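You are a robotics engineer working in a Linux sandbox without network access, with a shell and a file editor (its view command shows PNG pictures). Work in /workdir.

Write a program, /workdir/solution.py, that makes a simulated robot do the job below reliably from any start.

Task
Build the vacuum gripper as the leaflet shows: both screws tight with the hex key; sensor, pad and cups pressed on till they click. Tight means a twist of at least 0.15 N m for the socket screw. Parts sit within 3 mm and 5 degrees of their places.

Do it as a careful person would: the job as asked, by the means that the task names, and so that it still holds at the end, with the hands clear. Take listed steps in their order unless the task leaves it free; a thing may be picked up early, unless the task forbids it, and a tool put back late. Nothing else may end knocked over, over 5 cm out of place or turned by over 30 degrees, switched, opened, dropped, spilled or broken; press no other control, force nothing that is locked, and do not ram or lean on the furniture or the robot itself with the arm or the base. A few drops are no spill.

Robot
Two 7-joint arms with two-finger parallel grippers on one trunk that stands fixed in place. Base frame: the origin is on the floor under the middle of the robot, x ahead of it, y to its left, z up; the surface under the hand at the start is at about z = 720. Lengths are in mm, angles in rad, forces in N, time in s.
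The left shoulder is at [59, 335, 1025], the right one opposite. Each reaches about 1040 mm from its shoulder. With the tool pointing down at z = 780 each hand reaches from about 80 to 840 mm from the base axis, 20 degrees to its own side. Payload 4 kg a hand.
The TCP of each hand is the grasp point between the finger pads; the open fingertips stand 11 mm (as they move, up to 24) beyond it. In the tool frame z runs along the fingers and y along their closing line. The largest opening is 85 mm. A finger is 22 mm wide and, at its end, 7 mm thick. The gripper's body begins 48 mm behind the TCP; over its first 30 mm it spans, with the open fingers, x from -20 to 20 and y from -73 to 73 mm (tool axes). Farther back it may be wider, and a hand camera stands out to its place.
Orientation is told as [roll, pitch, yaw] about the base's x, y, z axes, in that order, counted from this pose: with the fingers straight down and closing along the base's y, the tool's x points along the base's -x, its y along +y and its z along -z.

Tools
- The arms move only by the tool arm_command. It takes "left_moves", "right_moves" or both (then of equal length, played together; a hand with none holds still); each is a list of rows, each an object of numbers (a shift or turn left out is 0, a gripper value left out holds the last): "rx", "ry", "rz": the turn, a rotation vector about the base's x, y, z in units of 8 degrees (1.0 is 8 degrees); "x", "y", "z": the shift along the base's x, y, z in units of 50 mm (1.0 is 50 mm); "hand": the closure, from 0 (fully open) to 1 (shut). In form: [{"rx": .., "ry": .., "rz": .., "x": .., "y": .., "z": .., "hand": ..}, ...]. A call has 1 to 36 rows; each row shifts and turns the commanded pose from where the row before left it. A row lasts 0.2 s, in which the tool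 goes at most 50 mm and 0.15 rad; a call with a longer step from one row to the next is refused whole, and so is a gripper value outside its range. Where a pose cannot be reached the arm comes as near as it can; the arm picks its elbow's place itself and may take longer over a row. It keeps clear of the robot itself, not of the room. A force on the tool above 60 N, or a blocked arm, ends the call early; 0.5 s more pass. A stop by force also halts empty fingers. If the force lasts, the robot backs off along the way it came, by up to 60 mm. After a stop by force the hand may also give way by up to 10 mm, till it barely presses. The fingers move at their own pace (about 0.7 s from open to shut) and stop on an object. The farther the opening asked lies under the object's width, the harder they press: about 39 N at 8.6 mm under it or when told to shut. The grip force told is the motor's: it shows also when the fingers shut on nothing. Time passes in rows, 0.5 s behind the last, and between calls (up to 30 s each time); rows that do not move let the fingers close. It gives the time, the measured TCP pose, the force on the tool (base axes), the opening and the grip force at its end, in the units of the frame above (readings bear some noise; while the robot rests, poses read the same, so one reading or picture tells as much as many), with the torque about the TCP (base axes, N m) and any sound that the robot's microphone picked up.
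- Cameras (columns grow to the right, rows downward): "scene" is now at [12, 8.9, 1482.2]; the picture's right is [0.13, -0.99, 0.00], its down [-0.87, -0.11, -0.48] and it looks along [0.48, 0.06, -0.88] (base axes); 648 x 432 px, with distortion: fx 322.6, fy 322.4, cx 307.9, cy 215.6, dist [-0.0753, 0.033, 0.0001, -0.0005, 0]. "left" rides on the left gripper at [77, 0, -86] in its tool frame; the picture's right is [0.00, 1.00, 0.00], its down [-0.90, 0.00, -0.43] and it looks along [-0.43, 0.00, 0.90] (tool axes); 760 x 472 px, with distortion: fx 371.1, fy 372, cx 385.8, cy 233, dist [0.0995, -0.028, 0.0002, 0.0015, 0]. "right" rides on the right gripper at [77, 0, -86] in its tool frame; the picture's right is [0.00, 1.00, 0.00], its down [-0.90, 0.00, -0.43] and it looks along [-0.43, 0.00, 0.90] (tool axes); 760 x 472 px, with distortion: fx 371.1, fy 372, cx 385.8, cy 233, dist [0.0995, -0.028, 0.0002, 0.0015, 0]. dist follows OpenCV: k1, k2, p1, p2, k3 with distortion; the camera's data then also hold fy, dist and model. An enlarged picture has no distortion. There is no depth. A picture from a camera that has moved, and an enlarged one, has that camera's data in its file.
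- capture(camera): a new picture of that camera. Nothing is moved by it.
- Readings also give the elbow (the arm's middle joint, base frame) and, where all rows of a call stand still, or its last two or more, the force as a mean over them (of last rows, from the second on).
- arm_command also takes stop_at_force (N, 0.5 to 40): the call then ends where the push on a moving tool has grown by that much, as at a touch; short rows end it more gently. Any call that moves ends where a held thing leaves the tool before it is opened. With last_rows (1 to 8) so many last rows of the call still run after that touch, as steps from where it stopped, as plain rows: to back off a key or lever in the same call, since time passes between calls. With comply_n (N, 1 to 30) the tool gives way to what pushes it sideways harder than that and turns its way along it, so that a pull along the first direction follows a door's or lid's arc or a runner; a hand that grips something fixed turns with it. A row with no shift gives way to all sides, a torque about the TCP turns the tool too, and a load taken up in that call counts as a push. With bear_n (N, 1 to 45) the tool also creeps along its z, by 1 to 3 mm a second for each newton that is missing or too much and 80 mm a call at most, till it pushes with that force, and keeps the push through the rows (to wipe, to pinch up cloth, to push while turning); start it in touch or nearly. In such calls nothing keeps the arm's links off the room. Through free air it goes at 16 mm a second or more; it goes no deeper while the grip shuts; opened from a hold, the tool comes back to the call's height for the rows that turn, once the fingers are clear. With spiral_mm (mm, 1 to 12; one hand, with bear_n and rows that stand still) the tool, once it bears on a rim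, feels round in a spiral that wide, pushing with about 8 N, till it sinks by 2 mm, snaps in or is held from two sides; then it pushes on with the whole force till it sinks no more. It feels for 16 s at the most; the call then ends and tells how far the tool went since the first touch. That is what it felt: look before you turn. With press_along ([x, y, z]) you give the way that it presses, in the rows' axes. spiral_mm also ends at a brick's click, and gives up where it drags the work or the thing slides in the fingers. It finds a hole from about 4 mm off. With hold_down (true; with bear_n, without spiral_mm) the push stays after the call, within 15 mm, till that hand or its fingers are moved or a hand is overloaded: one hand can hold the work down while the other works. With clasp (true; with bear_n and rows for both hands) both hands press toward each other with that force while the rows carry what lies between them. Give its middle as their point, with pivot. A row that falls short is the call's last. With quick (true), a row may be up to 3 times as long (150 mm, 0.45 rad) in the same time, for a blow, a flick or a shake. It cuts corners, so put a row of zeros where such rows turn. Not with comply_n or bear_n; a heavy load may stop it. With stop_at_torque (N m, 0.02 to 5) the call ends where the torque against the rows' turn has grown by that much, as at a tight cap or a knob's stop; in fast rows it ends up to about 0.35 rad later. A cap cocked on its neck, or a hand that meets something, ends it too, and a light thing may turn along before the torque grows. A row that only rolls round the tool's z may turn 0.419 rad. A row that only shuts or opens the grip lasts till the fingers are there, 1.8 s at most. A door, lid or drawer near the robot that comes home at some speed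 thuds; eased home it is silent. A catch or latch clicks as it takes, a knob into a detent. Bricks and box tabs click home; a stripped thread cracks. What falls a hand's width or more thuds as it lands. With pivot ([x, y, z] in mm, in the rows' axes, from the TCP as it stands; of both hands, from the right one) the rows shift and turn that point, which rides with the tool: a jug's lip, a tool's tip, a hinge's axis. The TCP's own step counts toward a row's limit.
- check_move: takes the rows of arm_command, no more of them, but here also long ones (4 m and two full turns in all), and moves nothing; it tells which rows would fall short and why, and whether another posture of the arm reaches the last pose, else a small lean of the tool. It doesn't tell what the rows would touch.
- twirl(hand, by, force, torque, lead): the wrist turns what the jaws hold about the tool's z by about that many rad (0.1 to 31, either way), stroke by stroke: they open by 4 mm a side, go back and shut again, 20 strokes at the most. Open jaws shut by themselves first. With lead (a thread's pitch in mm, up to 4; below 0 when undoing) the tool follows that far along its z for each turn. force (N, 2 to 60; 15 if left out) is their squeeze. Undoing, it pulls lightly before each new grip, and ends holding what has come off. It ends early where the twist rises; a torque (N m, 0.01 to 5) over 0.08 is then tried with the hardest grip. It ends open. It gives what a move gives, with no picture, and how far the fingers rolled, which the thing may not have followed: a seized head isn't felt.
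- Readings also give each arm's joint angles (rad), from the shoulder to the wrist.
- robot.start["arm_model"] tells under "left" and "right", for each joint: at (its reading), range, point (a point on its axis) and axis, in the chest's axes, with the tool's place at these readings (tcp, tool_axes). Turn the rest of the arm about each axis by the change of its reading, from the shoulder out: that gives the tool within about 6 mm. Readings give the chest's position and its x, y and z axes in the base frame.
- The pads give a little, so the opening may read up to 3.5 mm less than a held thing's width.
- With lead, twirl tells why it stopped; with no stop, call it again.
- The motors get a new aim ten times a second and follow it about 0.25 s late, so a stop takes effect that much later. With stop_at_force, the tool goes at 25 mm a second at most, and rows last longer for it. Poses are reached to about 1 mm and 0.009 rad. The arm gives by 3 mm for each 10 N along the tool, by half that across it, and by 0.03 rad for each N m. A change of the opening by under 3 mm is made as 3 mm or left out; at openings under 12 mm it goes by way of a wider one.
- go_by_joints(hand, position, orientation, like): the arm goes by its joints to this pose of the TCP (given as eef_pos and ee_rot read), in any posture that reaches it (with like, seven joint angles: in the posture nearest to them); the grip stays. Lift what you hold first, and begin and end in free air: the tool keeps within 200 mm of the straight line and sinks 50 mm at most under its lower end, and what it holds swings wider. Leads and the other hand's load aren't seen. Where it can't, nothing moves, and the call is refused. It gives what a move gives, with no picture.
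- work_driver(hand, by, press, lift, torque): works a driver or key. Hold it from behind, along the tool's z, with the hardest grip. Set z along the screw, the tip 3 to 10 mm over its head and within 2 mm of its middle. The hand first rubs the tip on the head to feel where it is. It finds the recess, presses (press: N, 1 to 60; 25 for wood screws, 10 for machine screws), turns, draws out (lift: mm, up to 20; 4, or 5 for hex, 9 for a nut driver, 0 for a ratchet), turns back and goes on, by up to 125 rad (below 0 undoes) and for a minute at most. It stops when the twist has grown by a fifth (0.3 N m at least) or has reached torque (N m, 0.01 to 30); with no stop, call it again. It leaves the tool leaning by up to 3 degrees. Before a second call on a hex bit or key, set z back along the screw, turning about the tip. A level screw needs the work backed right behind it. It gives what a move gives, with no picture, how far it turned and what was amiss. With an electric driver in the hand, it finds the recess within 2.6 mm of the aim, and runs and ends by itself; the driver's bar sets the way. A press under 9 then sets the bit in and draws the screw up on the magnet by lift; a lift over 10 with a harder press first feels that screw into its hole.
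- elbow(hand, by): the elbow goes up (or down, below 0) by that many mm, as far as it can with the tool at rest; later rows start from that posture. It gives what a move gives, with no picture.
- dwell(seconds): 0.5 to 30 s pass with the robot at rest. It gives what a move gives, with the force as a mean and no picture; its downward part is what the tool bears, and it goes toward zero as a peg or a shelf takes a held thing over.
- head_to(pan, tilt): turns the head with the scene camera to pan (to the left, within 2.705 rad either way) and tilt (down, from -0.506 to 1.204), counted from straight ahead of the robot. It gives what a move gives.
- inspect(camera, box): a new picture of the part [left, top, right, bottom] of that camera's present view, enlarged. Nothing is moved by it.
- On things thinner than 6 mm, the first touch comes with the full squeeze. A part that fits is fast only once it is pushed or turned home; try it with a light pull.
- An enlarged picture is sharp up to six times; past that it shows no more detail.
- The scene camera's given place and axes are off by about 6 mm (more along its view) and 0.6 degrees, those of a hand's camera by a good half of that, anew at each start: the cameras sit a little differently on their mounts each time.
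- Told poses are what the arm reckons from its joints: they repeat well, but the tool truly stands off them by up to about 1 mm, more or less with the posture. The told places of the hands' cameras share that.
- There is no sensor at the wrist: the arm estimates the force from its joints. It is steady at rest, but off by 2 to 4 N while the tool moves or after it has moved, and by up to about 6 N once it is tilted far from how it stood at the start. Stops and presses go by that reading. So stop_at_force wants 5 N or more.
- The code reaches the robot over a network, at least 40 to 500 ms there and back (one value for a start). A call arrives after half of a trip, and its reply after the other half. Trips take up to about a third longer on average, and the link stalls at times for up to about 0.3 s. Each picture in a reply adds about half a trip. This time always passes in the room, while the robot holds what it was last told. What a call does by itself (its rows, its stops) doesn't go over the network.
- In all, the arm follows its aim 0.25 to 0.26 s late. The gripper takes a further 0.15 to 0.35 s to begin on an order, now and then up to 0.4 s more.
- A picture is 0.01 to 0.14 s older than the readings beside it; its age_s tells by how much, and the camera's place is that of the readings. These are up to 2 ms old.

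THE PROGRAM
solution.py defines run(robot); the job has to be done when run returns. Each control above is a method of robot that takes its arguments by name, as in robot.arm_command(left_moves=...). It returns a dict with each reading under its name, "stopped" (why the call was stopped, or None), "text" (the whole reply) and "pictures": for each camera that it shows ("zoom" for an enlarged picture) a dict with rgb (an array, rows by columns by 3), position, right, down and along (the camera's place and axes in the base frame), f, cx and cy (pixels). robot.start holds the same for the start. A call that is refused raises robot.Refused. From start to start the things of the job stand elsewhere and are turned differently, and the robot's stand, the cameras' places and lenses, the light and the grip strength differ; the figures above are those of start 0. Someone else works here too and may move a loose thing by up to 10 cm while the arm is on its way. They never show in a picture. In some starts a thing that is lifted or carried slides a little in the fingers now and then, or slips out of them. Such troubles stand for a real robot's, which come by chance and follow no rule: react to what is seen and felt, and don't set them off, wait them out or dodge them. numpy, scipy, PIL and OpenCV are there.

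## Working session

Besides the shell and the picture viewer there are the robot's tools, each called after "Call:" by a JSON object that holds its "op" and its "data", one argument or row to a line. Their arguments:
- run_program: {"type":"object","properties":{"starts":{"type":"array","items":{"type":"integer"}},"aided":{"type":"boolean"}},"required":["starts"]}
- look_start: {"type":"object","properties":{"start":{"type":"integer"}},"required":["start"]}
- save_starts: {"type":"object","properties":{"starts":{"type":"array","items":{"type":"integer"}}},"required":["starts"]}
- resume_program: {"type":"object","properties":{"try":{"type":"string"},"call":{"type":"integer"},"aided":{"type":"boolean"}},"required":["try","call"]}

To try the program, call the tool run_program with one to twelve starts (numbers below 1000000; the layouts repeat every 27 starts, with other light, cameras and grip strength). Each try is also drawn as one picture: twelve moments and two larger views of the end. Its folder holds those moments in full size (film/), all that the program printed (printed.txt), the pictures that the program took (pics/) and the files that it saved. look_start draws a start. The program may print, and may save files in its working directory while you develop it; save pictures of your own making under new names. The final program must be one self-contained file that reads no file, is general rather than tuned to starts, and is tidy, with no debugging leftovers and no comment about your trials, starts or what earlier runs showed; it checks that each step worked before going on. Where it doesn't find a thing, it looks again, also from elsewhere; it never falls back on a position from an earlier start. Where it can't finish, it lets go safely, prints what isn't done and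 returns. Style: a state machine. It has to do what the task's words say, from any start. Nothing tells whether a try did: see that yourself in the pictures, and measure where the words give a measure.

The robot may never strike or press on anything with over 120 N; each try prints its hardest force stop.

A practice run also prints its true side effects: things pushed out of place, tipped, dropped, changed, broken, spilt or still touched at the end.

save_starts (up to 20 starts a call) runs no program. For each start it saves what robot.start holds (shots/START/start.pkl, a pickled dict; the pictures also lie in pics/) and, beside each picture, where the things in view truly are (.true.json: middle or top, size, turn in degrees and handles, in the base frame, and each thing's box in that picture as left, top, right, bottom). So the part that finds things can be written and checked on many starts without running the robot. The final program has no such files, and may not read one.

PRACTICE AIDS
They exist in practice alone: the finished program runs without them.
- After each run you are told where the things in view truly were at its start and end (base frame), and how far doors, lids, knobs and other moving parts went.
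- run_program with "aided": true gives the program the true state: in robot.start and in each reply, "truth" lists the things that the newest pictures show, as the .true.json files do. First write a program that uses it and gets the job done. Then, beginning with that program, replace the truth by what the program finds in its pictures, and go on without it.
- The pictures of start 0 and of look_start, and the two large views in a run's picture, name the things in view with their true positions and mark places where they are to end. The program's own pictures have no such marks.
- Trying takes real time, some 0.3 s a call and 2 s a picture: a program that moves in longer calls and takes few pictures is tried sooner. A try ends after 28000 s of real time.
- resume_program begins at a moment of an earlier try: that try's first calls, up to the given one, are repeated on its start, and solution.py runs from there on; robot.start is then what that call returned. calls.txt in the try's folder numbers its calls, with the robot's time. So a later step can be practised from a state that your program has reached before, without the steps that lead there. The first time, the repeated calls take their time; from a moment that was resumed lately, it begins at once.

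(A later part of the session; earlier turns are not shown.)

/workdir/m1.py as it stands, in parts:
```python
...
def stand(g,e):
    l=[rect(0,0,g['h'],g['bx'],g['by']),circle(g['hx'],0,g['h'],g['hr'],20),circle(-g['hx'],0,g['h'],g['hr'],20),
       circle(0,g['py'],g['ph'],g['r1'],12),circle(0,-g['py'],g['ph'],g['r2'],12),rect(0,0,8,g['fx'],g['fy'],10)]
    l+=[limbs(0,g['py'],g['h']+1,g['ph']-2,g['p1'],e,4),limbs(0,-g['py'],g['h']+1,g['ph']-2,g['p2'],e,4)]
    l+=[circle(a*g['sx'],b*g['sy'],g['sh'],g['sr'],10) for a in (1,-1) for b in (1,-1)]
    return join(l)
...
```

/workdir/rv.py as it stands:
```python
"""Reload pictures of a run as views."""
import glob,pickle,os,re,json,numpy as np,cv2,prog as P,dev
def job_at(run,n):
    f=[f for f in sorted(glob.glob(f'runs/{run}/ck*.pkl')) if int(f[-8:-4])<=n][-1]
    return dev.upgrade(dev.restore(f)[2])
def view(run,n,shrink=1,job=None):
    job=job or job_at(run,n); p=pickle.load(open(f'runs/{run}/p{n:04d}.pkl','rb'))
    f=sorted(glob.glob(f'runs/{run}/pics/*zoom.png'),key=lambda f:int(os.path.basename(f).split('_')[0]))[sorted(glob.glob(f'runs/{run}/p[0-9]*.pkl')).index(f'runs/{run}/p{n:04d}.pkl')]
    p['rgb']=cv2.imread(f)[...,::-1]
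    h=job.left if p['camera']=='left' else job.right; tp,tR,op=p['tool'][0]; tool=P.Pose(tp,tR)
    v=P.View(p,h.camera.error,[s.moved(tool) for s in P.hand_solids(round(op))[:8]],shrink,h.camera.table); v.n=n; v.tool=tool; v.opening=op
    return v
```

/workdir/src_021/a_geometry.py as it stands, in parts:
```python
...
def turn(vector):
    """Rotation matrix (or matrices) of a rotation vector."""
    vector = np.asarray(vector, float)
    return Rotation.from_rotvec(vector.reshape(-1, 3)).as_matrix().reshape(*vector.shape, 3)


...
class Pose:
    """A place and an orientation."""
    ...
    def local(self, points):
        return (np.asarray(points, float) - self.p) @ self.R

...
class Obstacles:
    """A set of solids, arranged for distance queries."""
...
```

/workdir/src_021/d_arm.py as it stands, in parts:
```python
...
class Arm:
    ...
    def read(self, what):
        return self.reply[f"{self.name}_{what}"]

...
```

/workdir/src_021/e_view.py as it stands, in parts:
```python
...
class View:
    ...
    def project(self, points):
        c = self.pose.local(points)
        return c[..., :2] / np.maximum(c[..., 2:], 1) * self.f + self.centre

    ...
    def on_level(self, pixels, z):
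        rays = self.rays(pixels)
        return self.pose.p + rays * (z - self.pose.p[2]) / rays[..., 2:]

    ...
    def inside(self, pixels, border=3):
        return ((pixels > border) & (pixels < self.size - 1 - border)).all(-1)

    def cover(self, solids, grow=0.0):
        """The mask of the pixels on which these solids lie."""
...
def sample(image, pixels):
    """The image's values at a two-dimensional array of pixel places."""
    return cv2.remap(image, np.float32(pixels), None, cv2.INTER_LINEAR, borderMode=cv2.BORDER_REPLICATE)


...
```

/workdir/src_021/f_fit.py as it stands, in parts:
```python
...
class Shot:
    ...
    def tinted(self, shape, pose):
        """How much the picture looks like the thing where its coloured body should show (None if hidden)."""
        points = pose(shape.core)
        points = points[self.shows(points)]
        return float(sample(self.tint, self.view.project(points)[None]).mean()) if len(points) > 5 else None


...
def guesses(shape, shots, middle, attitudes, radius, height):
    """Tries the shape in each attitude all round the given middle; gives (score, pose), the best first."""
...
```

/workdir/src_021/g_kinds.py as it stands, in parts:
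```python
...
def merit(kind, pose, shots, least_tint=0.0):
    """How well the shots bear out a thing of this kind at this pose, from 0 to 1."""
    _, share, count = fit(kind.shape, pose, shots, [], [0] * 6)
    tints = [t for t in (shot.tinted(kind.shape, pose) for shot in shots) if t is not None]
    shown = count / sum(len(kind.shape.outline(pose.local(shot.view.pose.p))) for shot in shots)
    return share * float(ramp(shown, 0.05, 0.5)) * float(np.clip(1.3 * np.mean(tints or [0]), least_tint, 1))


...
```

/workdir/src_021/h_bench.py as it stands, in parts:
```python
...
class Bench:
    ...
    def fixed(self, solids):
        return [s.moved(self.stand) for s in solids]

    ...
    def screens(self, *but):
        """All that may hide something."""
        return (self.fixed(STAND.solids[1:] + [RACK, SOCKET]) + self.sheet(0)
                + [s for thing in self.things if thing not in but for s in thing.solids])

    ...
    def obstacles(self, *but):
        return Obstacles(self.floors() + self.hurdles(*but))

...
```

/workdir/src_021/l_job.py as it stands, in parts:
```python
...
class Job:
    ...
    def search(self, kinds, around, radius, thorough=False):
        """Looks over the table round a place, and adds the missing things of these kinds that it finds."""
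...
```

```bash
cd /workdir && cat src/f_fit.py; grep -n "PLATE" src/c_shapes.py | head; python3 mont.py v/a.png 1 0.8 runs/021_start31/o0308_find_plate.jpg runs/021_start31/o0427_find_plate.jpg $(ls runs/021_start4/o*find_plate.jpg | head -1)
```

```text
# ---------------------------------------------------------------------------------------------
# Fitting a thing's edges to pictures
# ---------------------------------------------------------------------------------------------

class Shot:
    """A view that is made ready for one thing near a given place.

    tint tells for each pixel how much it looks like that thing; screens are solids that may hide it.
    """

    def __init__(self, view, place, radius, tint=None, screens=(), tint_edges=0.0):
        self.view, self.tint = view, tint
        self.tone = np.dstack([view.tone, tint * tint_edges]).astype(np.float32) if tint_edges else view.tone
        way = place + np.linspace(0, 1, 30)[:, None] * (view.pose.p - place)
        fingers = [Solid(s.pose, s.half + 0.9, s.round) for s in view.hand]
        screens = [s for s in [*screens, *fingers] if Obstacles([s]).gap(way, radius + 9) < radius + 8]
        self.screens = Obstacles(screens) if screens else None

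    def shows(self, points):
        shown = self.view.inside(self.view.project(points))
        return shown & ~self.screens.hide(points, self.view.pose.p) if self.screens else shown

    def edges(self, shape, pose):
        """The shape's edges in the view: points in the room, their pixels, and their normals in the picture."""
        edges = shape.outline(pose.local(self.view.pose.p))
        edges = edges[self.shows(pose(edges[:, :3]))]
        points = pose(edges[:, :3])
        pixels = self.view.project(points)
        along = unit(self.view.project(points + 0.1 * edges[:, 3:6] @ pose.R.T) - pixels)
        return points, pixels, along[:, ::-1] * [-1, 1]

    def tinted(self, shape, pose):
        """How much the picture looks like the thing where its coloured body should show (None if hidden)."""
        points = pose(shape.core)
        points = points[self.shows(points)]
        return float(sample(self.tint, self.view.project(points)[None]).mean()) if len(points) > 5 else None


def nearest_edges(tone, pixels, normals, span):
    """For each pixel: how far along its normal the picture's edge lies, and how clear that edge is (0 to 1)."""
    steps = np.arange(-np.ceil(span) - 1.5, np.ceil(span) + 1.6, 0.5)
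    across = pixels[:, None] + normals[:, None] * steps[:, None]
    along = (normals[:, ::-1] * [-1, 1])[:, None]
    left, middle, right = (sample(tone, across + k * along) for k in (-1.5, 0, 1.5))
    profile = (left + middle + right) / 3
    slope = np.linalg.norm(profile[:, 2:] - profile[:, :-2], axis=2)
    slant = np.linalg.norm(left - right, axis=2)[:, 1:-1] / 3
    peak = (slope[:, 1:-1] >= slope[:, 2:]) & (slope[:, 1:-1] > slope[:, :-2])
    clear = np.clip(slope - slant, 0, None)[:, 1:-1] * peak
    best = (np.sqrt(clear) * np.exp(-0.5 * (steps[2:-2] / span) ** 2)).argmax(1)
    row = np.arange(len(best))
    a, b, c = slope[row, best], slope[row, best + 1], slope[row, best + 2]
    offset = steps[best + 2] + 0.5 * np.clip(0.5 * (a - c) / (a - 2 * b + c - 1e-6), -1, 1)
    return offset, np.clip((clear[row, best] - 0.06) / 0.2, 0, 1)


def fit(shape, pose, shots, spans, slack, frame=np.eye(3), error=None):
    """Moves the pose till the shape's edges lie on those in the shots.

    spans: how far (mm) edges are looked for, round by round. slack: how far the pose may be off,
    as three shifts and three turns along the frame's axes. If a camera error is given, it is
    fitted too, in place. Returns the pose, the share of its visible edges that were found, and their number.
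    """
    slack = np.r_[slack, [4.0] * 6] if error is not None else np.array(slack, float)
    moved = np.zeros(len(slack))
    found = count = 0
    for span in [*spans, None]:
        middle = pose(shape.middle)
        rows, offsets, weights = [np.zeros((0, len(slack)))], [[]], [[]]
        for shot in shots:
            points, pixels, normals = shot.edges(shape, pose)
            if len(points) == 0:
                continue
            view, scale = shot.view, shot.view.scale(middle)
            offset, clear = nearest_edges(shot.tone, pixels, normals, max((span or 0.4) * scale, 1.5))
            if span is None:
                found += (clear * (abs(offset) < max(0.4 * scale, 1.0))).sum()
                count += len(points)
                continue
            c = view.pose.local(points)
            n = np.c_[normals, -(normals * c[:, :2]).sum(1) / c[:, 2]] * (view.f / scale) / c[:, 2:]
            room = n @ view.pose.R.T
            columns = [room @ frame, np.cross(points - middle, room) @ frame]
            rows.append(np.hstack(columns + ([] if error is None else [-n, np.cross(n, c) / 200])))
            offsets.append(offset / scale)
            weights.append(clear)
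        if span is None:
            return pose, found / max(count, 1), count
        J, r, clear = np.vstack(rows) * slack, np.concatenate(offsets), np.concatenate(weights)
        step = np.zeros(len(slack))
        for _ in range(4):
            w = clear / (1 + ((r - J @ step) / (0.1 + span / 3)) ** 2) / (0.4 + span / 3) ** 2
            step = np.linalg.solve(J.T @ (w[:, None] * J) + np.eye(len(slack)), J.T @ (w * r) - moved)
        moved += step
        step = step * slack
        R = turn(frame @ step[3:6]) @ pose.R
        pose = Pose(middle + frame @ step[:3] - R @ shape.middle, R)
        if error is not None:
            error += step[6:]
            for shot in shots:
                shot.view.pose = shot.view.told @ misplacement(error)


def edge_directions(tone, blur):
    """Two maps that tell the direction of edges (as a doubled angle), with strong and faint ones alike."""
    gx, gy = cv2.Sobel(tone, cv2.CV_32F, 1, 0, scale=1 / 8), cv2.Sobel(tone, cv2.CV_32F, 0, 1, scale=1 / 8)
    xx, yy, xy = (gx * gx).sum(2), (gy * gy).sum(2), (gx * gy).sum(2)
    return [cv2.GaussianBlur(m / (xx + yy + 0.06), (0, 0), blur) for m in (xx - yy, 2 * xy)]


def guesses(shape, shots, middle, attitudes, radius, height):
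    """Tries the shape in each attitude all round the given middle; gives (score, pose), the best first."""
    cell = max(0.7, shape.radius / 45)
    ticks = np.arange(-radius, radius + 0.1, max(cell * 1.3, radius / 16))
    grid = np.stack(np.meshgrid(ticks, ticks, np.arange(-height, height + 0.1, 2.2 * cell)), -1).reshape(-1, 3)
    half = int((shape.radius + 4) / cell)
    wide = half + int(np.hypot(radius * 1.42, height) / cell) + 2
    scores = np.zeros((len(attitudes), len(grid)))
    for shot in shots:
        view = shot.view
        zoom, centre = view.scale(middle) * cell, view.project(middle)
        patch = centre + zoom * np.stack(np.meshgrid(*[np.arange(-wide, wide + 1)] * 2), -1)
        nearer = np.linalg.norm(middle - view.pose.p) - shape.middle[2]
        shown = shot.shows((view.pose.p + view.rays(patch) * nearer).reshape(-1, 3)).reshape(patch.shape[:2])
        maps = edge_directions(shot.tone, zoom) + ([] if shot.tint is None else [shot.tint])
        maps = [np.float32(sample(m, patch) * shown) for m in maps]
        shifts = ((view.project(middle + grid) - centre) / zoom + wide - half)[:, None]
        for k, R in enumerate(attitudes):
            pose = Pose(middle - R @ shape.middle, R)
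            edges = shape.outline(pose.local(view.pose.p))
            pixels = view.project(pose(edges[:, :3]))
            along = unit(view.project(pose(edges[:, :3] + 0.1 * edges[:, 3:6])) - pixels)
            at = tuple(np.clip(np.int32((pixels - centre) / zoom + half + 0.5), 0, 2 * half).T[::-1])
            kernels = np.zeros((3, 2 * half + 1, 2 * half + 1), np.float32)
            np.add.at(kernels[0], at, (along[:, 1] ** 2 - along[:, 0] ** 2) / len(pixels))
            np.add.at(kernels[1], at, -2 * along[:, 0] * along[:, 1] / len(pixels))
            if shot.tint is not None:
                for solid in shape.coloured:
                    corners = (view.project(pose(solid.corners())) - centre) / zoom + half
                    cv2.fillConvexPoly(kernels[2], cv2.convexHull(np.int32(corners * 4)), 1, shift=2)
                rim = cv2.dilate(kernels[2], np.ones((7, 7))) - kernels[2]
                kernels[2] = 0.6 * (kernels[2] / kernels[2].sum() - rim / rim.sum())
            match = sum(cv2.matchTemplate(m, kernel, cv2.TM_CCORR) for m, kernel in zip(maps, kernels))
            scores[k] += sample(match, shifts)[:, 0] / len(shots)
    best = [(s.max(), Pose(middle + grid[s.argmax()] - R @ shape.middle, R)) for s, R in zip(scores, attitudes)]
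    return sorted(best, key=lambda guess: -guess[0])


93:PLATE = Shape(
```

View /workdir/v/a.png

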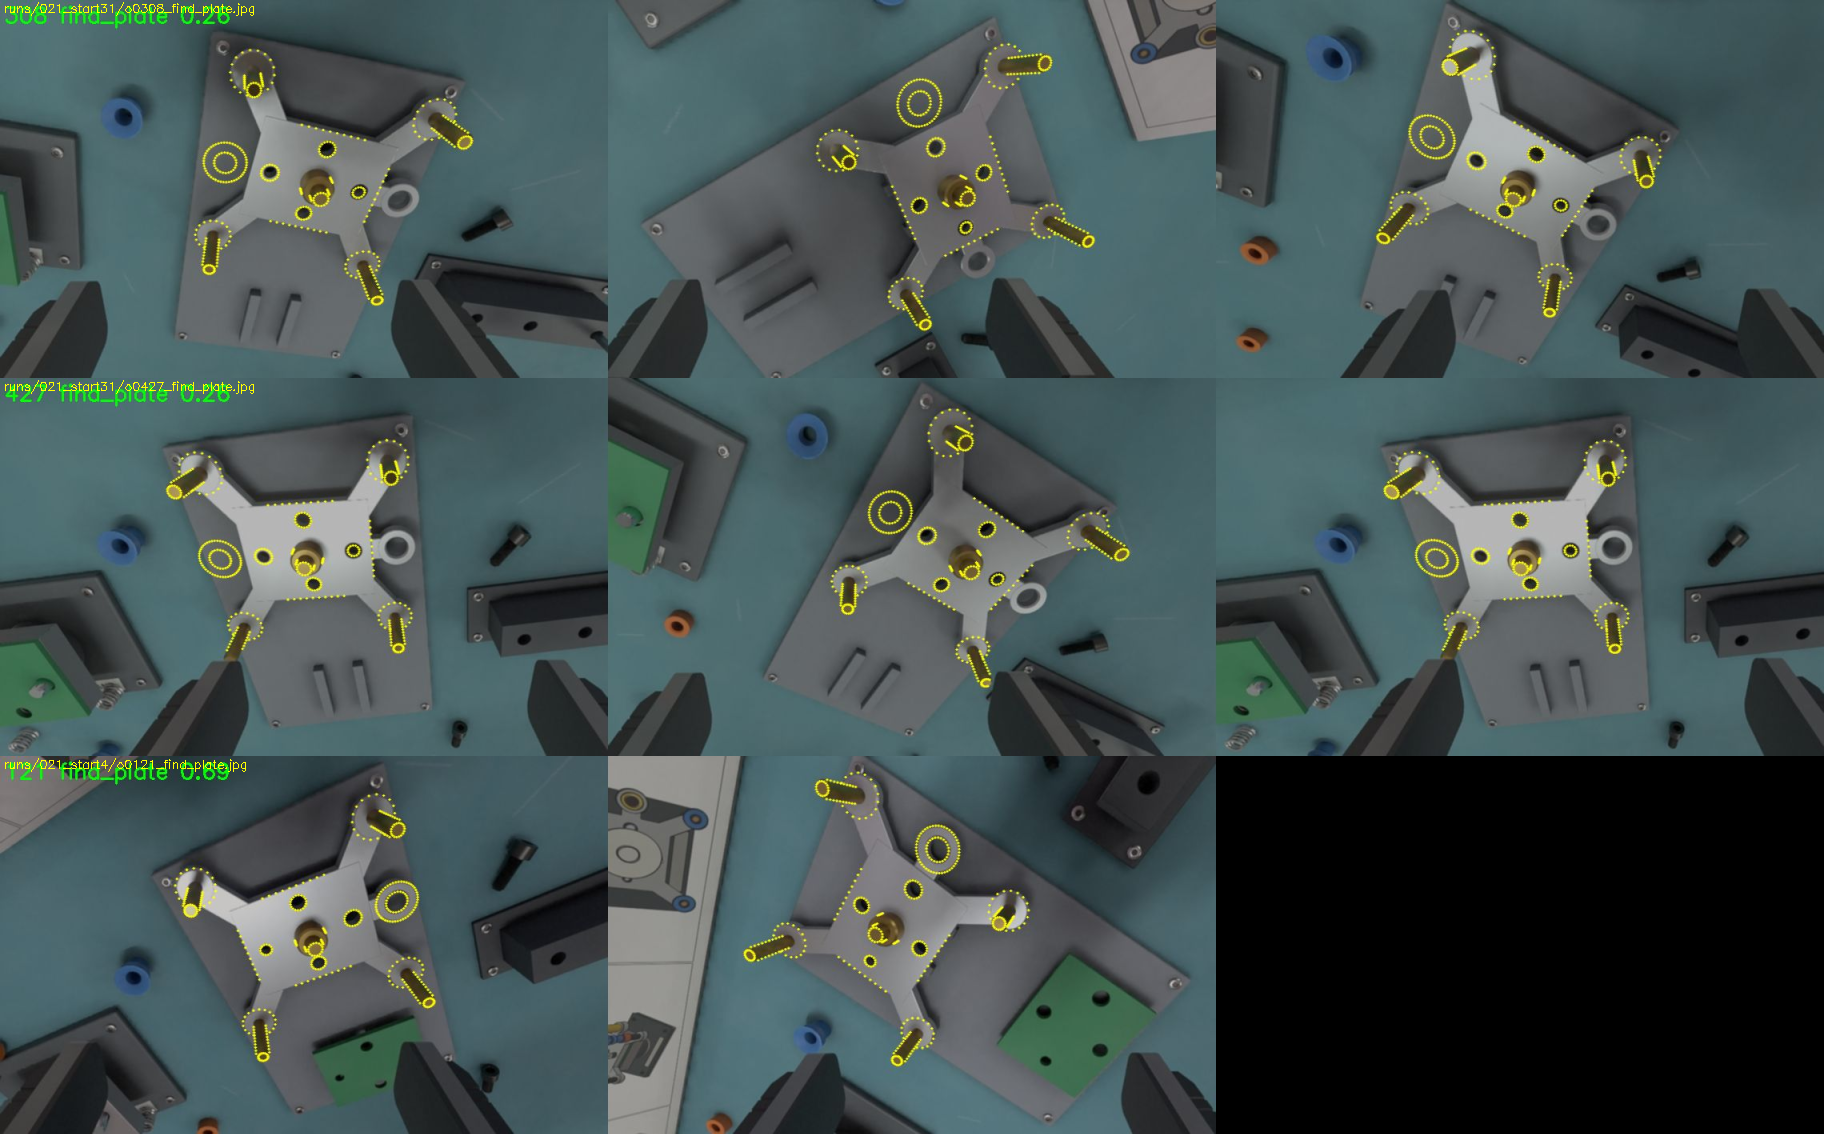

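```bash
cd /workdir && sed -n 1,133p src/c_shapes.py | sed -n 1,125p; cat > t28.py <<'E'
from rv import *
import sys,re
np.set_printoptions(precision=2,suppress=True,linewidth=200)
K=P.KINDS['plate']
def one(run,vs,place,first=None):
    job=job_at(run,first or vs[0]); V=[view(run,n,1,job) for n in vs]; B=job.bench
    B.things=[t for t in B.things if t.kind is not K]
    shots=K.shots(V,place,B.screens())
    print(run,vs,'table',job.right.camera.table)
    for s,g in P.guesses(K.shape,shots,place,K.lies[0],30,14)[:6]:
        f=P.fit(K.shape,g,shots,[4,3]+P.SPANS,[3,3,3,.15,.15,.15])
        print(f' g{s:.3f} y{np.degrees(g.yaw):.0f} -> y{np.degrees(f[0].yaw):.0f} share{f[1]:.2f} tint',np.array([sh.tinted(K.shape,f[0]) for sh in shots]),'merit %.2f'%P.merit(K,f[0],shots))
    pose=f[0]
    for v in V:
        px=v.project(pose(K.shape.core))[None]
        print('   red',np.percentile(P.sample(v.redness,px),[10,50,90]),'blue',np.percentile(P.sample(v.blueness,px),[10,50,90]),'light',np.percentile(P.sample(v.light,px),[10,50,90]))
one('021_start31',[302,305,308],np.array([648.7,-227.3,749]))
one('021_start31',[421,424],np.array([649.9,-225.2,759.1]))
one('021_start4',[118,121],np.array([649.9,-228.2,755]),300)
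E
python3 t28.py
```

```text
# ---------------------------------------------------------------------------------------------
# The things. Each has its own frame: z is up once it is mounted, and starts at its underside.
# ---------------------------------------------------------------------------------------------

def circle(x, y, z, r, count=None, sunk=0.0):
    """Points and tangents of a level circle; sunk is how far it lies under the face that it is seen through."""
    a = np.linspace(0, 2 * np.pi, count or int(np.clip(4 * r, 14, 48)), endpoint=False)
    c, s, o = np.cos(a), np.sin(a), 0 * a
    return np.stack([x + r * c, y + r * s, z + o, -s, c, o, sunk + o], 1)


def line(a, b, count=10):
    """Points and tangents of a straight edge."""
    a, b = np.array(a, float), np.array(b, float)
    t = (np.arange(count)[:, None] + 0.5) / count
    return np.hstack([a + t * (b - a), np.tile([*unit(b - a), 0], (count, 1))])


def rectangle(z, hx, hy, count=14):
    corners = [(hx, hy, z), (-hx, hy, z), (-hx, -hy, z), (hx, -hy, z)]
    return np.vstack([line(corners[i - 1], corners[i], count) for i in range(4)])


def silhouette(corners, eye):
    """Points and tangents of the outline of a convex body."""
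    R = turn(swing(UP, corners.mean(0) - eye))
    seen = (corners - eye) @ R
    ring = corners[cv2.convexHull(np.float32(seen[:, :2] / seen[:, 2:]), returnPoints=False).ravel()]
    return [line(a, b, int(1 + np.linalg.norm(b - a) / 3)) for a, b in zip(ring, np.roll(ring, 1, 0))]


def bevelled(solid, bevel):
    """The corners of a box with bevelled edges."""
    return np.vstack([Solid(solid.pose, solid.half - bevel * (1 - axis)).corners() for axis in np.eye(3)])


class Shape:
    """A thing's solids, its sharp edges, its round flanks as (x, y, r0, z0, r1, z1) and the corners of a convex part."""

    def __init__(self, solids, edges, flanks=(), coloured=None, opaque=None, convex=None, middle=0.5):
        self.solids, self.edges, self.flanks, self.convex = solids, np.vstack(edges), flanks, convex
        self.coloured, self.opaque = coloured or solids, Obstacles(opaque or solids)
        self.height = max(s.corners()[:, 2].max() for s in solids)
        self.middle = UP * self.height * middle
        self.skin = np.vstack([s.skin(max(3.5, s.half.max() / 5)) for s in solids])
        self.core = np.vstack([Solid(s.pose, s.half * 0.8, s.round).skin(max(3.0, s.half.max() / 3)) for s in self.coloured])
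        self.radius = max(np.linalg.norm(s.corners() - self.middle, axis=1).max() for s in solids)

    def outline(self, eye):
        """Points and tangents of the edges that are seen from the eye (given in the thing's frame)."""
        edges = [self.edges]
        for x, y, r0, z0, r1, z1 in self.flanks:
            cos = (r0 + (r1 - r0) * (eye[2] - z0) / (z1 - z0)) / np.hypot(eye[0] - x, eye[1] - y)
            if abs(cos) < 1:
                for side in (1, -1):
                    out = heading(np.arctan2(eye[1] - y, eye[0] - x) + side * np.arccos(cos))
                    edges.append(line([x, y, z0] + r0 * out, [x, y, z1] + r1 * out, int(min(2 + (z1 - z0) / 2, 10))))
        edges = np.vstack(edges)
        edges = edges[~self.opaque.hide(edges[:, :3] + edges[:, 6:] * UP, eye)]
        return edges if self.convex is None else np.vstack([edges, *silhouette(self.convex, eye)])


def lathe(profile, rims, coloured=slice(None)):
    """A round thing from its profile and its sharp rims, both as (radius, z) from below."""
    flanks = [(0, 0, *a, *b) for a, b in zip(profile, profile[1:]) if b[1] > a[1]]
    solids = []
    for _, _, r0, z0, r1, z1 in flanks:
        ticks = np.linspace(0, 1, int(np.ceil(abs(r1 - r0) / 1.7)) + 1 + (r0 == r1))
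        solids += [post(0, 0, z0 + a * (z1 - z0), z0 + b * (z1 - z0), r0 + (r1 - r0) * (a + b) / 2 - abs(r1 - r0) * (b - a) / 4)
                   for a, b in zip(ticks, ticks[1:])]
    return Shape(solids, [circle(0, 0, z, r, None, *sunk) for r, z, *sunk in rims], [f for f in flanks if f[5] - f[3] > 1.5], solids[coloured])


CORNERS = [(1, 1), (1, -1), (-1, 1), (-1, -1)]
STEMS = [(50.0 * a, 50.0 * b) for a, b in CORNERS]
SCREW_HOLES = [(21.0, 0.0), (-21.0, 0.0)]
SENSOR_HOLE = (0.0, -53.0)


def flange_holes(z):
    return [circle(x, y, z, 4.5) for x, y in SCREW_HOLES] + [circle(0, 27, z, 3.5), circle(0, -27, z, 5)]


STAND = Shape(
    [box(0, 0, 0, 8, 50, 60), post(0, 0, 8, 29, 22), box(0, 0, 29, 45, 31, 38),
     post(0, 27, 45, 57, 3), post(0, -27, 45, 57, 4.5)],
    [rectangle(45, 31, 38), circle(0, 27, 57, 2), circle(0, -27, 57, 3.5)]
    + [circle(x, y, 45, 4.15, 20) for x, y in SCREW_HOLES] + [circle(40.7 * a, 50.6 * b, 9, 3.4) for a, b in CORNERS],
    [(0, 27, 3, 46, 3, 55), (0, -27, 4.5, 46, 4.5, 55)])

BRASSWORK = [post(0, 0, 8, 18, 9), post(0, 0, 18, 28, 5)] + [post(x, y, 7.6, 41, 4) for x, y in STEMS]

PLATE = Shape(
    [box(0, 0, 0, 8, 31, 38), post(*SENSOR_HOLE, 0, 8, 12), *BRASSWORK]
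    + [solid for x, y in STEMS for solid in (box(0.72 * x, 0.72 * y, 0, 7.6, 20, 7.5, np.arctan2(y, x)),
                                             post(x, y, 0, 7.6, 11))],
    flange_holes(8) + [circle(*SENSOR_HOLE, 8, 6.2), circle(*SENSOR_HOLE, 8, 12), circle(0, 0, 28, 4),
                       line((31, -20, 8), (31, 20, 8)), line((-31, -20, 8), (-31, 20, 8)), line((-20, 38, 8), (20, 38, 8))]
    + [circle(x, y, z, r, 18) for x, y in STEMS for z, r in ((41, 3), (7.5, 11))],
    [(0, 0, 9, 9, 9, 17), (0, 0, 5, 20, 5, 27)] + [(x, y, 4, 10, 4, 39) for x, y in STEMS], BRASSWORK)

GASKET = Shape([box(0, 0, 0, 4, 31, 38)], flange_holes(4) + [rectangle(4, 31, 38)])

HANDLE = box(0, 0, 86, 106, 35, 8)
KEY = Shape([HANDLE, post(0, 0, 0, 76, 3.3), post(0, 0, 76, 86, 6)], [circle(0, 0, 0, 3.2, 8)], [(0, 0, 3.2, 1, 3.2, 35), (0, 0, 3.2, 35, 3.2, 70)],
            [HANDLE], convex=bevelled(HANDLE, 4), middle=0.75)

KEY_TIP = lathe([(3.2, 0), (3.2, 10)], [(3.2, 0)])
SCREW = lathe([(3, 0), (4, 1.3), (4, 22), (6.5, 22), (6.5, 30)], [(2.8, 0), (6.5, 22), (6.4, 29.8)])
SENSOR = lathe([(4.5, 0), (6, 1.5), (6, 12), (8, 12), (8, 34)], [(4.5, 0), (8, 12), (7.8, 33.7), (5.4, 34.2)], slice(2, 3))
PAD = lathe([(11, 0), (11, 11.5), (24, 18), (26, 18), (26, 27)], [(11, 0.3), (26, 18.3), (26, 26.5), (8.9, 27), (7.6, 27)])
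COLLAR = lathe([(9, 0), (9, 10)], [(9, 0.4), (9, 9.6), (4.3, 0.8, -0.8), (4.3, 9.2, 0.8)])
CUP = lathe([(7.5, 0), (7.5, 9), (9.8, 11.4), (7.5, 14), (11, 18.7)],
            [(7.5, 0.4), (4.15, 0.8, -0.8), (9.8, 11.4), (11, 18.5), (4.85, 15.2, 3.5)])
SPRING = Shape([post(0, 0, 0, 16, 7)], [circle(0, 0, z, r, 30) for z in (1, 15) for r in (5.3, 6.8)],
               [(0, 0, 6.8, 1, 6.8, 15)], opaque=[post(0, 0, 1, 15, 6.8)])

LEAFLET = Shape([box(0, 0, 0, 297, 0.3, 210)],
                [line((0, a, b), (0, c, d), 25) for a, b, c, d in
                 ((-210, 0, 210, 0), (210, 0, 210, 297), (210, 297, -210, 297), (-210, 297, -210, 0))])

PEGS = [(x, y) for x in (-75, -25, 25) for y in (140, 190, 240, 290)] + [(80, 255)]
BASES = [box(0, 215, 0, 6, 110, 100), box(5, -200, 0, 6, 115, 70), box(-20, -375, 0, 6, 23, 75), STAND.solids[0]]
BOLTS = [post(b.pose.p[0] + i * (b.half[0] - inset), b.pose.p[1] + j * (b.half[1] - inset), 6, b.half[2] * 2 + 1.5, 3.5)
         for b, inset in zip(BASES, (6, 6, 6, 9.3)) for i, j in CORNERS]
021_start31 [302, 305, 308] table [ 75.9  125.05 131.42]
 g0.490 y-4 -> y-3 share0.74 tint [0.71 0.73 0.68] merit 0.68
 g0.444 y177 -> y177 share0.62 tint [0.71 0.73 0.69] merit 0.57
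 g0.366 y85 -> y87 share0.49 tint [0.71 0.72 0.69] merit 0.45
 g0.366 y-92 -> y-93 share0.49 tint [0.71 0.72 0.69] merit 0.45
 g0.352 y-96 -> y-93 share0.49 tint [0.71 0.72 0.69] merit 0.45
 g0.350 y-8 -> y-3 share0.74 tint [0.71 0.73 0.68] merit 0.68
   red [0.43 0.68 0.76] blue [-0.84 -0.73 -0.48] light [-0.96 -0.71 -0.2 ]
   red [0.44 0.68 0.8 ] blue [-0.86 -0.71 -0.49] light [-0.96 -0.7  -0.46]
   red [0.43 0.66 0.76] blue [-0.84 -0.71 -0.41] light [-1.   -0.69  0.03]
021_start31 [421, 424] table [ 75.9  125.05 131.42]
 g0.455 y-4 -> y-3 share0.74 tint [0.67 0.73] merit 0.67
 g0.406 y177 -> y177 share0.64 tint [0.67 0.73] merit 0.58
 g0.336 y85 -> y87 share0.49 tint [0.67 0.73] merit 0.44
 g0.322 y-8 -> y-3 share0.74 tint [0.67 0.73] merit 0.67
 g0.320 y0 -> y-3 share0.74 tint [0.67 0.73] merit 0.67
 g0.318 y-96 -> y-93 share0.50 tint [0.67 0.73] merit 0.45
   red [0.4  0.65 0.75] blue [-0.8  -0.69 -0.44] light [-0.95 -0.67  0.4 ]
   red [0.46 0.69 0.76] blue [-0.84 -0.73 -0.48] light [-0.95 -0.74 -0.25]
021_start4 [118, 121] table [ 57.78  93.6  102.17]
 g0.513 y-4 -> y-3 share0.75 tint [0.69 0.72] merit 0.69
 g0.457 y177 -> y177 share0.67 tint [0.69 0.72] merit 0.62
 g0.366 y-92 -> y-93 share0.52 tint [0.69 0.72] merit 0.48
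 g0.366 y85 -> y87 share0.51 tint [0.69 0.72] merit 0.47
 g0.344 y-96 -> y-93 share0.52 tint [0.69 0.72] merit 0.48
 g0.339 y89 -> y87 share0.51 tint [0.69 0.72] merit 0.47
   red [0.46 0.68 0.79] blue [-0.88 -0.74 -0.41] light [-1.13 -0.85 -0.03]
   red [0.44 0.67 0.77] blue [-0.89 -0.75 -0.49] light [-0.99 -0.69 -0.33]
```

```bash
cd /workdir && sed -n 125,135p src/c_shapes.py; grep -h "recognise plate" runs/021_*/log.txt runs/018_*/log.txt | grep -v "0.2[0-9]\|0.0[0-9]" | cut -c1-140; cat >> t28.py <<'E'
for run,n in (('021_start31',300),('021_start4',300)):
    job=job_at(run,n); B=job.bench; B.things=[t for t in B.things if t.kind is not K]
    pose=P.Pose((649.3,-229.7,734.4),P.turn(P.UP*-0.05))
    print(B.stand.p,B.stand.local(pose.p),B.obstacles().gap(pose(K.shape.skin)),[(round(P.Obstacles([s]).gap(pose(K.shape.skin)),1)) for s in B.fixed(P.FITTINGS)])
E
python3 t28.py | tail -2
```

```text
         for b, inset in zip(BASES, (6, 6, 6, 9.3)) for i, j in CORNERS]
FITTINGS = (BOLTS + [post(x, y, 6, 13.5, 3) for x, y in PEGS]
            + [box(x, y, 6, 14, 25, 4) for x in (45, -70) for y in (-185, -215)])
SOCKET = post(80, 175, 6, 20, 13)
RACK = box(-20, -375, 6, 36, 13, 60)
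STAND_LABEL = box(-40, 0, 8, 8.1, 6.5, 36)
KEY_HOME = Pose((-20, -420, 3))
PEGS_AND_HOLES = np.array([*STEMS, *SCREW_HOLES, SENSOR_HOLE, (0, 0), (0, 27), (0, -27), *PEGS, SOCKET.pose.p[:2], KEY_HOME.p[:2]])

 117  258.5       recognise plate [v114 v117] [ 655.1 -278.4  755.2] -> <654.9 -278.1 734.0 t1@-129 y-2> 0.57
 119  244.3       recognise plate [v116 v119] [ 641.9 -182.7  754.6] -> <642.5 -183.2 734.1 t0@-153 y2> 0.70
 111  225.4       recognise plate [v108 v111] [482.7 -78.2 745.7] -> <484.6 -77.7 724.6 t4@-176 y-18> 0.64
 120  254.3       recognise plate [v117 v120] [ 667.5 -332.3  750.3] -> <667.0 -329.0 729.5 t8@-88 y-175> 0.50
 119  247.8       recognise plate [v116 v119] [ 670.9 -198.5  745.4] -> <671.2 -200.0 725.6 t5@89 y94> 0.72
 114  262.2       recognise plate [v111 v114] [ 688.5 -335.   745.2] -> <688.9 -333.8 724.5 t3@-97 y-99> 0.51
 120  246.1       recognise plate [v117 v120] [476.5  -9.1 740.5] -> <476.6 -9.2 720.0 t0@-103 y155> 0.57
 109  235.3       recognise plate [v106 v109] [ 617.4 -144.5  745.5] -> <617.7 -147.2 725.4 t4@91 y-79> 0.71
 124  271.2       recognise plate [v121 v124] [ 653.3 -278.2  754.1] -> <653.6 -278.1 734.5 t0@-112 y-2> 0.68
 121  242.0       recognise plate [v118 v121] [ 647.8 -229.5  755. ] -> <648.0 -229.5 734.0 t0@-82 y-3> 0.69
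 122  274.0       recognise plate [v119 v122] [ 666.1 -332.5  750.4] -> <665.8 -329.6 729.7 t8@-86 y-175> 0.52
 120  253.6       recognise plate [v117 v120] [476.7  -9.9 740.5] -> <476.6 -10.4 720.0 t0@-51 y155> 0.62
 116  239.4       recognise plate [v113 v116] [ 645.5 -262.2  746.1] -> <646.3 -261.3 726.3 t2@-93 y4> 0.48
 130  254.8       recognise plate [v127 v130] [513.9 -86.3 745.3] -> <514.9 -85.9 724.6 t3@-176 y36> 0.62
 119  255.3       recognise plate [v116 v119] [ 655.  -278.5  755.2] -> <655.2 -278.5 734.3 t1@-136 y-2> 0.59
 109  224.5       recognise plate [v106 v109] [ 641.1 -182.6  753.3] -> <642.1 -183.2 733.8 t0@-76 y2> 0.68
 118  254.2       recognise plate [v115 v118] [483.3 -78.1 745.1] -> <484.7 -78.0 724.4 t4@-178 y-18> 0.63
 124  273.2       recognise plate [v121 v124] [ 667.7 -331.7  750.4] -> <667.0 -329.0 729.0 t8@-88 y-175> 0.47
 124  269.4       recognise plate [v121 v124] [ 671.5 -198.6  745.6] -> <671.2 -200.1 725.4 t5@89 y94> 0.70
 124  293.9       recognise plate [v121 v124] [ 692.5 -254.4  755.1] -> <692.4 -251.1 733.2 t9@-88 y161> 0.59
 119  266.3       recognise plate [v116 v119] [ 748.6 -168.8  747.6] -> <748.2 -168.9 727.4 t1@-52 y102> 0.70
 131  257.1       recognise plate [v128 v131] [ 648.  -229.5  754.3] -> <648.2 -229.3 734.2 t0@-107 y-3> 0.65
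 115  246.0       recognise plate [v112 v115] [ 618.1 -144.8  745.6] -> <617.9 -145.9 724.7 t4@94 y-79> 0.70
[594.08 -30.44 720.  ] [  55.44 -199.2    14.4 ] -4.067353801694198 [12.0, 12.0, 12.0, 12.0, 7.3, 7.2, 12.0, 12.0, 12.0, 12.0, 12.0, 12.0, 12.0, 12.0, 12.0, 12.0, 12.0, 12.0, 12.0, 12.0, 12.0, 12.0, 12.0, 12.0, 12.0, 12.0, 12.0, 12.0, 12.0, 0.4, 0.4, 12.0, 12.0]
[594.44 -30.63 720.  ] [  55.02 -199.02   14.4 ] 0.39999999999997726 [12.0, 12.0, 12.0, 12.0, 7.3, 7.4, 12.0, 12.0, 12.0, 12.0, 12.0, 12.0, 12.0, 12.0, 12.0, 12.0, 12.0, 12.0, 12.0, 12.0, 12.0, 12.0, 12.0, 12.0, 12.0, 12.0, 12.0, 12.0, 12.0, 0.4, 0.4, 12.0, 12.0]
```

```bash
cd /workdir && ./lg 021_start31 105 135 200 | grep -v " go " | head -40; python3 - <<'E'
from rv import *
job=job_at('021_start31',300)
print([dev.fmt(t) for t in job.bench.things])
E
ls runs/021_start31/*scan*|head -2
```

```text
 111 238.9 scan 21 views
111 239 seen plate: 0.01[596. 324.] 0.01[588. 332.]
111 239 seen gasket: 0.96[ 524. -236.]
111 239 seen pad: 0.96[703. 308.] 0.22[966. 324.] 0.11[ 628. -192.] 0.09[ 514. -296.] 0.09[635. 268.] 0.08[ 696. -285.] 0.06[507. 247.] 0.06[602. 257.] 0.05[693. 186.] 0.02[ 885. -260.] 0.02[ 528. -18
111 239 seen sensor: 0.43[ 650. -231.] 0.31[ 595. -189.] 0.18[ 581. -264.] 0.17[589. 336.] 0.04[ 707. -171.] 0.00[ 703. -201.]
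111 239 seen screw: 0.88[ 450. -321.] 0.73[ 631. -356.] 0.43[625. -14.] 0.36[627. 4.] 0.32[ 597. -353.] 0.25[ 580. -472.] 0.14[ 555. -210.] 0.10[ 591. -389.]
111 239 seen collar: 0.95[504. -88.] 0.93[707. 31.] 0.91[654. 8.] 0.85[442. 67.]
111 239 seen cup: 1.06[378. 75.] 1.05[ 665. -118.] 1.03[478. -12.] 0.70[609. 195.]
111 239 seen spring: 0.90[ 711. -182.] 0.81[505. 41.] 0.78[424. 26.] 0.72[661. 164.] 0.64[ 592. -272.] 0.57[ 625. -226.] 0.56[ 643. -279.] 0.53[ 695. -287.] 0.51[ 598. -177.] 0.51[ 461. -324.] 0.48[54
 117 246.3 locate R gasket [ 523.8 -236.3 734.6] -> <524.4 -236.6 734.2 t0@-87 y-1> err[1.4 0.4 0.2] tilt0 cpu1.3
 124 256.6 locate L pad [702.8 307.8 737.6] -> <702.2 296.9 728.9 t52@84 y2> err[-0.6 -1.5 0.2] tilt50 cpu2.7
 131 268.7 locate R sensor [ 649.6 -230.7 743. ] -> None cpu1.6
['key[ 575.9 -449.7  802.9]', 'gasket[595.4 -29.3 766.9]', 'pad[703.4 307.5 737.2]', 'screw[ 449.7 -320.1  725.4]', 'screw[ 628.8 -355.9  725.2]', 'collar[506.2 -87.2 725. ]', 'collar[708.6  32.5 725. ]', 'collar[406.4 -88.5 725. ]', 'collar[442.6  69.  725. ]', 'cup[ 665.7 -118.5  729.4]', 'cup[478.1 -13.1 729.4]', 'cup[376.4  73.1 730.1]', 'cup[611.8 192.4 735.4]', 'spring[506.1  40.5 728. ]', 'spring[424.1  26.3 728.9]', 'spring[661.9 161.9 734. ]', 'spring[ 586.7 -280.3  731.5]', 'plate[595.4 -29.3 789.6]']
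runs/021_start31/o0111_scan.jpg
runs/021_start31/o0299_scan.jpg
```

```bash
cd /workdir && grep -c "look_again$\|look_again $" runs/021_*/log.txt | tr '\n' ' '; cat > t29.py <<'E'
from rv import *
import sys
K=P.KINDS['plate']
def one(run,place):
    job=job_at(run,300); B=job.bench; B.things=B.things[:1]
    L=open(f'runs/{run}/log.txt').read(); end=int(re.search(r'(\d+) +[\d.]+ +scan',L).group(1))
    out=[]
    for f in sorted(glob.glob(f'runs/{run}/p[0-9]*.pkl'))[13:]:
        n=int(f[-8:-4])
        if n>end: break
        v=view(run,n,1,job)
        px=v.project(place)
        if not v.inside(px,10): continue
        scale=v.scale(v.on_level(v.size/2,P.TABLE))
        mask=np.uint8((K.colour(v,scale)>0.5)&~v.cover(v.hand+B.screens(),2.0))
        disc=cv2.getStructuringElement(cv2.MORPH_ELLIPSE,(int(K.grain*scale)|1,)*2)
        m2=cv2.morphologyEx(cv2.morphologyEx(mask,cv2.MORPH_CLOSE,disc),cv2.MORPH_OPEN,disc)
        x,y=np.int32(px); r=int(14*scale); w=lambda m:m[max(y-r,0):y+r,max(x-r,0):x+r].sum()/scale**2
        out.append(f'{n}:{w(mask):.0f}/{w(m2):.0f}')
    print(run,*out)
for run in sorted(glob.glob('runs/021_*')):
    run=run[5:]; m=[m for m in re.findall(r'recognise plate .*?\] \[ *([\d.]+) +(-?[\d.]+) +([\d.]+) *\]',open(f'runs/{run}/log.txt').read())]
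    one(run,np.array(list(map(float,m[1 if run.endswith('31') else 0]))))
E
python3 t29.py
```

```text
runs/021_start12/log.txt:0 runs/021_start13/log.txt:0 runs/021_start14/log.txt:0 runs/021_start15/log.txt:0 runs/021_start16/log.txt:0 runs/021_start18/log.txt:2 runs/021_start27/log.txt:0 runs/021_start31/log.txt:12 runs/021_start35/log.txt:0 runs/021_start39/log.txt:4 runs/021_start4/log.txt:2 runs/021_start42/log.txt:0 021_start12 108:345/348
021_start13 76:387/389 92:321/321 107:262/261
021_start14 74:274/277
021_start15 90:45/0 99:57/0 111:399/396
021_start16 104:268/287 110:115/146 113:274/275
021_start18 87:50/0 96:25/0 108:317/315
021_start27 68:249/249 71:34/0 108:301/311
021_start31 108:95/0
021_start35 69:290/286 103:270/265
021_start39 103:328/333 115:362/367 118:266/263
021_start4 112:328/326
021_start42 89:82/0 98:96/0 110:327/323
```

```bash
cd /workdir && ./lg 021_start12 935 1010 190 | grep -v " go \|settle\|still_holds" | head -90
```

```text
 935 1849.7 feel right <432.4 68.6 749.1 t156@-33 y-33> -> 0.00 at[431.8 68.3 749. ] F[ 1.4 -0.1 0.1] op28.9 
 936 1851.8 set_width right 11.50 -> None op15.3 gf15.7 F[ 1.8 -0.4 0. ] 
 938 1854.4 insert 
 938 1854.4 insert R cup at (-50, 50)
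 941 1861.2 refit cup 0.68 moved [ 0.1 0.1 -0.8] turned1.3 err[-0. 0.6 -0.8] tilt3
 941 1861.2 measure_grip R -> 1.07 <12.8 0.1 29.5 t125@180 y-180> cup[545. -31.4 841.2] op15.30 err[-0. 0.6 -0.8] tilt3 
 942 1861.2 refit plate 0.41 moved [-2.3 3.3 -0.6] turned0.3 err[-2.2 5.7 -0.4] tilt0
 943 1863.4 feel right <532.9 -13.6 841.2 t125@-57 y122> -> -0.78 at[532.4 -13.6 840.5] F[1.8 0. 0.4] op15.3 
 947 1868.2 . arm_command {'stop_at_force': 6.0} stopped in row 4 (right hand): the force on the tool changed by as much as was asked; the commanded pose now lies on the row's line, as far a
 947 1868.2 feel right <532.9 -13.6 831.5 t125@-57 y122> step=3 -> 5.47 at[532.8 -12.9 837. ] F[-0.5 0.9 -0.1] op15.3 
 947 1868.2 lower R <532.9 -13.6 831.5 t125@-57 y122> 5.70 -> False 
 950 1870.5 refit cup 0.63 moved [-0. 0. -0.1] turned0.3 err[ 0.4 0.1 -1.2] tilt1
 950 1870.5 measure_grip R -> 0.18 <12.9 0.0 29.5 t124@180 y-180> cup[542.4 -27.9 842.8] op15.30 err[ 0.4 0.1 -1.2] tilt1 
 951 1870.5 refit plate 0.30 moved [-0.8 1.9 0.5] turned0.2 err[-3. 7.6 0. ] tilt0
 952 1872.4 feel right <531.0 -10.5 841.9 t124@-57 y122> -> -0.55 at[530.9 -9.6 841.5] F[ 1. -0.9 0.7] op15.3 
 956 1877.1 . arm_command {'stop_at_force': 6.0} stopped in row 4 (right hand): the force on the tool changed by as much as was asked; the commanded pose now lies on the row's line, as far a
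 956 1877.1 feel right <531.0 -10.5 832.2 t124@-57 y122> step=3 -> 5.01 at[531. -10.3 837.2] F[ 2.3 -2. 2.8] op15.3 
 956 1877.1 lower R <531.0 -10.5 832.2 t124@-57 y122> 5.70 -> False 
 959 1879.4 refit cup 0.71 moved [-0.1 -0. -0.2] turned0.2 err[-0.2 0.1 -0.6] tilt1
 959 1879.4 measure_grip R -> 0.23 <13.1 -0.0 29.5 t124@180 y-180> cup[539.8 -24.9 842.4] op15.30 err[-0.2 0.1 -0.6] tilt1 
 960 1879.4 refit plate 0.31 moved [-0.2 0.3 0.1] turned0.0 err[-3.2 7.9 0.1] tilt0
 961 1881.4 feel right <532.6 -12.9 842.1 t124@-57 y122> -> 0.63 at[532.8 -13.1 842.8] F[0.9 0. 0.2] op15.3 
 965 1886.0 . arm_command {'stop_at_force': 6.0} stopped in row 4 (right hand): the force on the tool changed by as much as was asked; the commanded pose now lies on the row's line, as far a
 965 1886.0 feel right <532.6 -12.9 832.4 t124@-57 y122> step=3 -> 4.80 at[533.1 -12.9 837.3] F[ 0.9 -1.6 2.6] op15.3 
 965 1886.0 lower R <532.6 -12.9 832.4 t124@-57 y122> 5.70 -> False 
 968 1888.3 refit cup 0.68 moved [-0.2 -0.1 0.4] turned0.1 err[-0.1 0.8 -1.1] tilt1
 968 1888.3 measure_grip R -> 0.52 <12.7 -0.3 29.3 t124@180 y180> cup[541.9 -27.2 842.9] op15.30 err[-0.1 0.8 -1.1] tilt1 
 969 1888.3 refit plate 0.31 moved [-0.2 -0. -0. ] turned0.0 err[-3.4 7.9 0.1] tilt0
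 970 1890.3 feel right <530.2 -11.5 841.7 t124@-57 y122> -> 0.45 at[530.4 -11.8 842.1] F[ 1.9 -0.4 1.7] op15.3 
 974 1894.9 . arm_command {'stop_at_force': 6.0} stopped in row 4 (right hand): the force on the tool changed by as much as was asked; the commanded pose now lies on the row's line, as far a
 974 1894.9 feel right <530.2 -11.5 832.0 t124@-57 y122> step=3 -> 4.89 at[529.8 -11.4 836.9] F[ 1.3 -0.3 0.2] op15.3 
 974 1894.9 lower R <530.2 -11.5 832.0 t124@-57 y122> 5.70 -> False 
 977 1897.2 refit cup 0.63 moved [-0.1 0. -0.4] turned0.2 err[-0.3 0.2 -0.2] tilt1
 977 1897.2 measure_grip R -> 0.45 <13.1 -0.4 29.5 t124@180 y180> cup[538.7 -25.8 842.8] op15.30 err[-0.3 0.2 -0.2] tilt1 
 978 1897.2 refit plate 0.28 moved [-0.2 -0. -0.1] turned0.1 err[-3.6 7.9 0. ] tilt0
 979 1899.2 feel right <532.4 -10.1 842.2 t125@-57 y122> -> -0.20 at[532.8 -10.3 842. ] F[ 1.6 -2.4 -0.6] op15.3 
 983 1903.9 . arm_command {'stop_at_force': 6.0} stopped in row 4 (right hand): the force on the tool changed by as much as was asked; the commanded pose now lies on the row's line, as far a
 983 1903.9 feel right <532.4 -10.1 832.5 t125@-57 y122> step=3 -> 4.63 at[532.4 -10. 837.1] F[ 1. -2.7 -0.1] op15.3 
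 983 1903.9 lower R <532.4 -10.1 832.5 t125@-57 y122> 5.70 -> False 
 986 1906.2 refit cup 0.63 moved [0.1 0.1 0.4] turned0.1 err[-0.8 0.3 -0.3] tilt1
 986 1906.2 measure_grip R -> 0.47 <12.7 -0.2 29.3 t125@179 y180> cup[541.2 -24.7 842.7] op15.30 err[-0.8 0.3 -0.3] tilt1 
 987 1906.2 refit plate 0.31 moved [0.2 0. 0. ] turned0.0 err[-3.4 7.9 0. ] tilt0
 988 1908.2 feel right <530.9 -13.1 841.8 t125@-57 y122> -> 0.81 at[531.3 -12.4 842.5] F[-0.6 -0.9 0.5] op15.3 
 992 1912.8 . arm_command {'stop_at_force': 6.0} stopped in row 4 (right hand): the force on the tool changed by as much as was asked; the commanded pose now lies on the row's line, as far a
 992 1912.8 feel right <530.9 -13.1 832.1 t125@-57 y122> step=3 -> 4.76 at[531.5 -13. 836.9] F[ 1. -0.5 1.7] op15.3 
 992 1912.8 lower R <530.9 -13.1 832.1 t125@-57 y122> 5.70 -> False 
 995 1915.1 refit cup 0.62 moved [-0.2 -0.1 -0.4] turned0.1 err[-0.2 0.5 -0.4] tilt1
 995 1915.1 measure_grip R -> 0.49 <13.1 -0.4 29.5 t124@179 y180> cup[540.8 -27.5 842.6] op15.30 err[-0.2 0.5 -0.4] tilt1 
 996 1915.1 refit plate 0.30 moved [-0.2 0.1 0. ] turned0.1 err[-3.6 8. 0.1] tilt0
 997 1917.1 feel right <533.4 -11.4 842.3 t125@-57 y121> -> 0.50 at[533.3 -11.3 842.8] F[ 1.6 -0.9 1.7] op15.3 
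1001 1921.4 feel right <533.4 -11.4 832.6 t125@-57 y121> step=3 -> 4.48 at[533.4 -11.9 837.1] F[-0.1 0. 7.2] op15.3 
1001 1921.4 lower R <533.4 -11.4 832.6 t125@-57 y121> 5.70 -> False 
1003 1923.7 put_aside R
1003 1923.7 lay_down R list50
1006 1930.7 refit cup 0.61 moved [-0.8 -0.9 0.2] turned0.6 err[-0.4 0. 0.5] tilt81
1006 1930.7 measure_grip R -> 1.29 <12.4 0.5 28.9 t124@179 y-180> cup[384.6 100. 764.5] op15.30 err[-0.4 -0. 0.5] tilt81 
1007 1932.9 feel right <370.9 100.6 749.6 t156@-1 y-0> -> -0.48 at[370.7 100.5 749.1] F[ 0.4 -1. 1.4] op15.3 
1008 1934.1 set_width right 29.00 -> None op28.9 gf0.0 F[ 0.5 -1. 1.5] 
1009 1935.4 make_sure cup[384.7 99.7 729.4]
```

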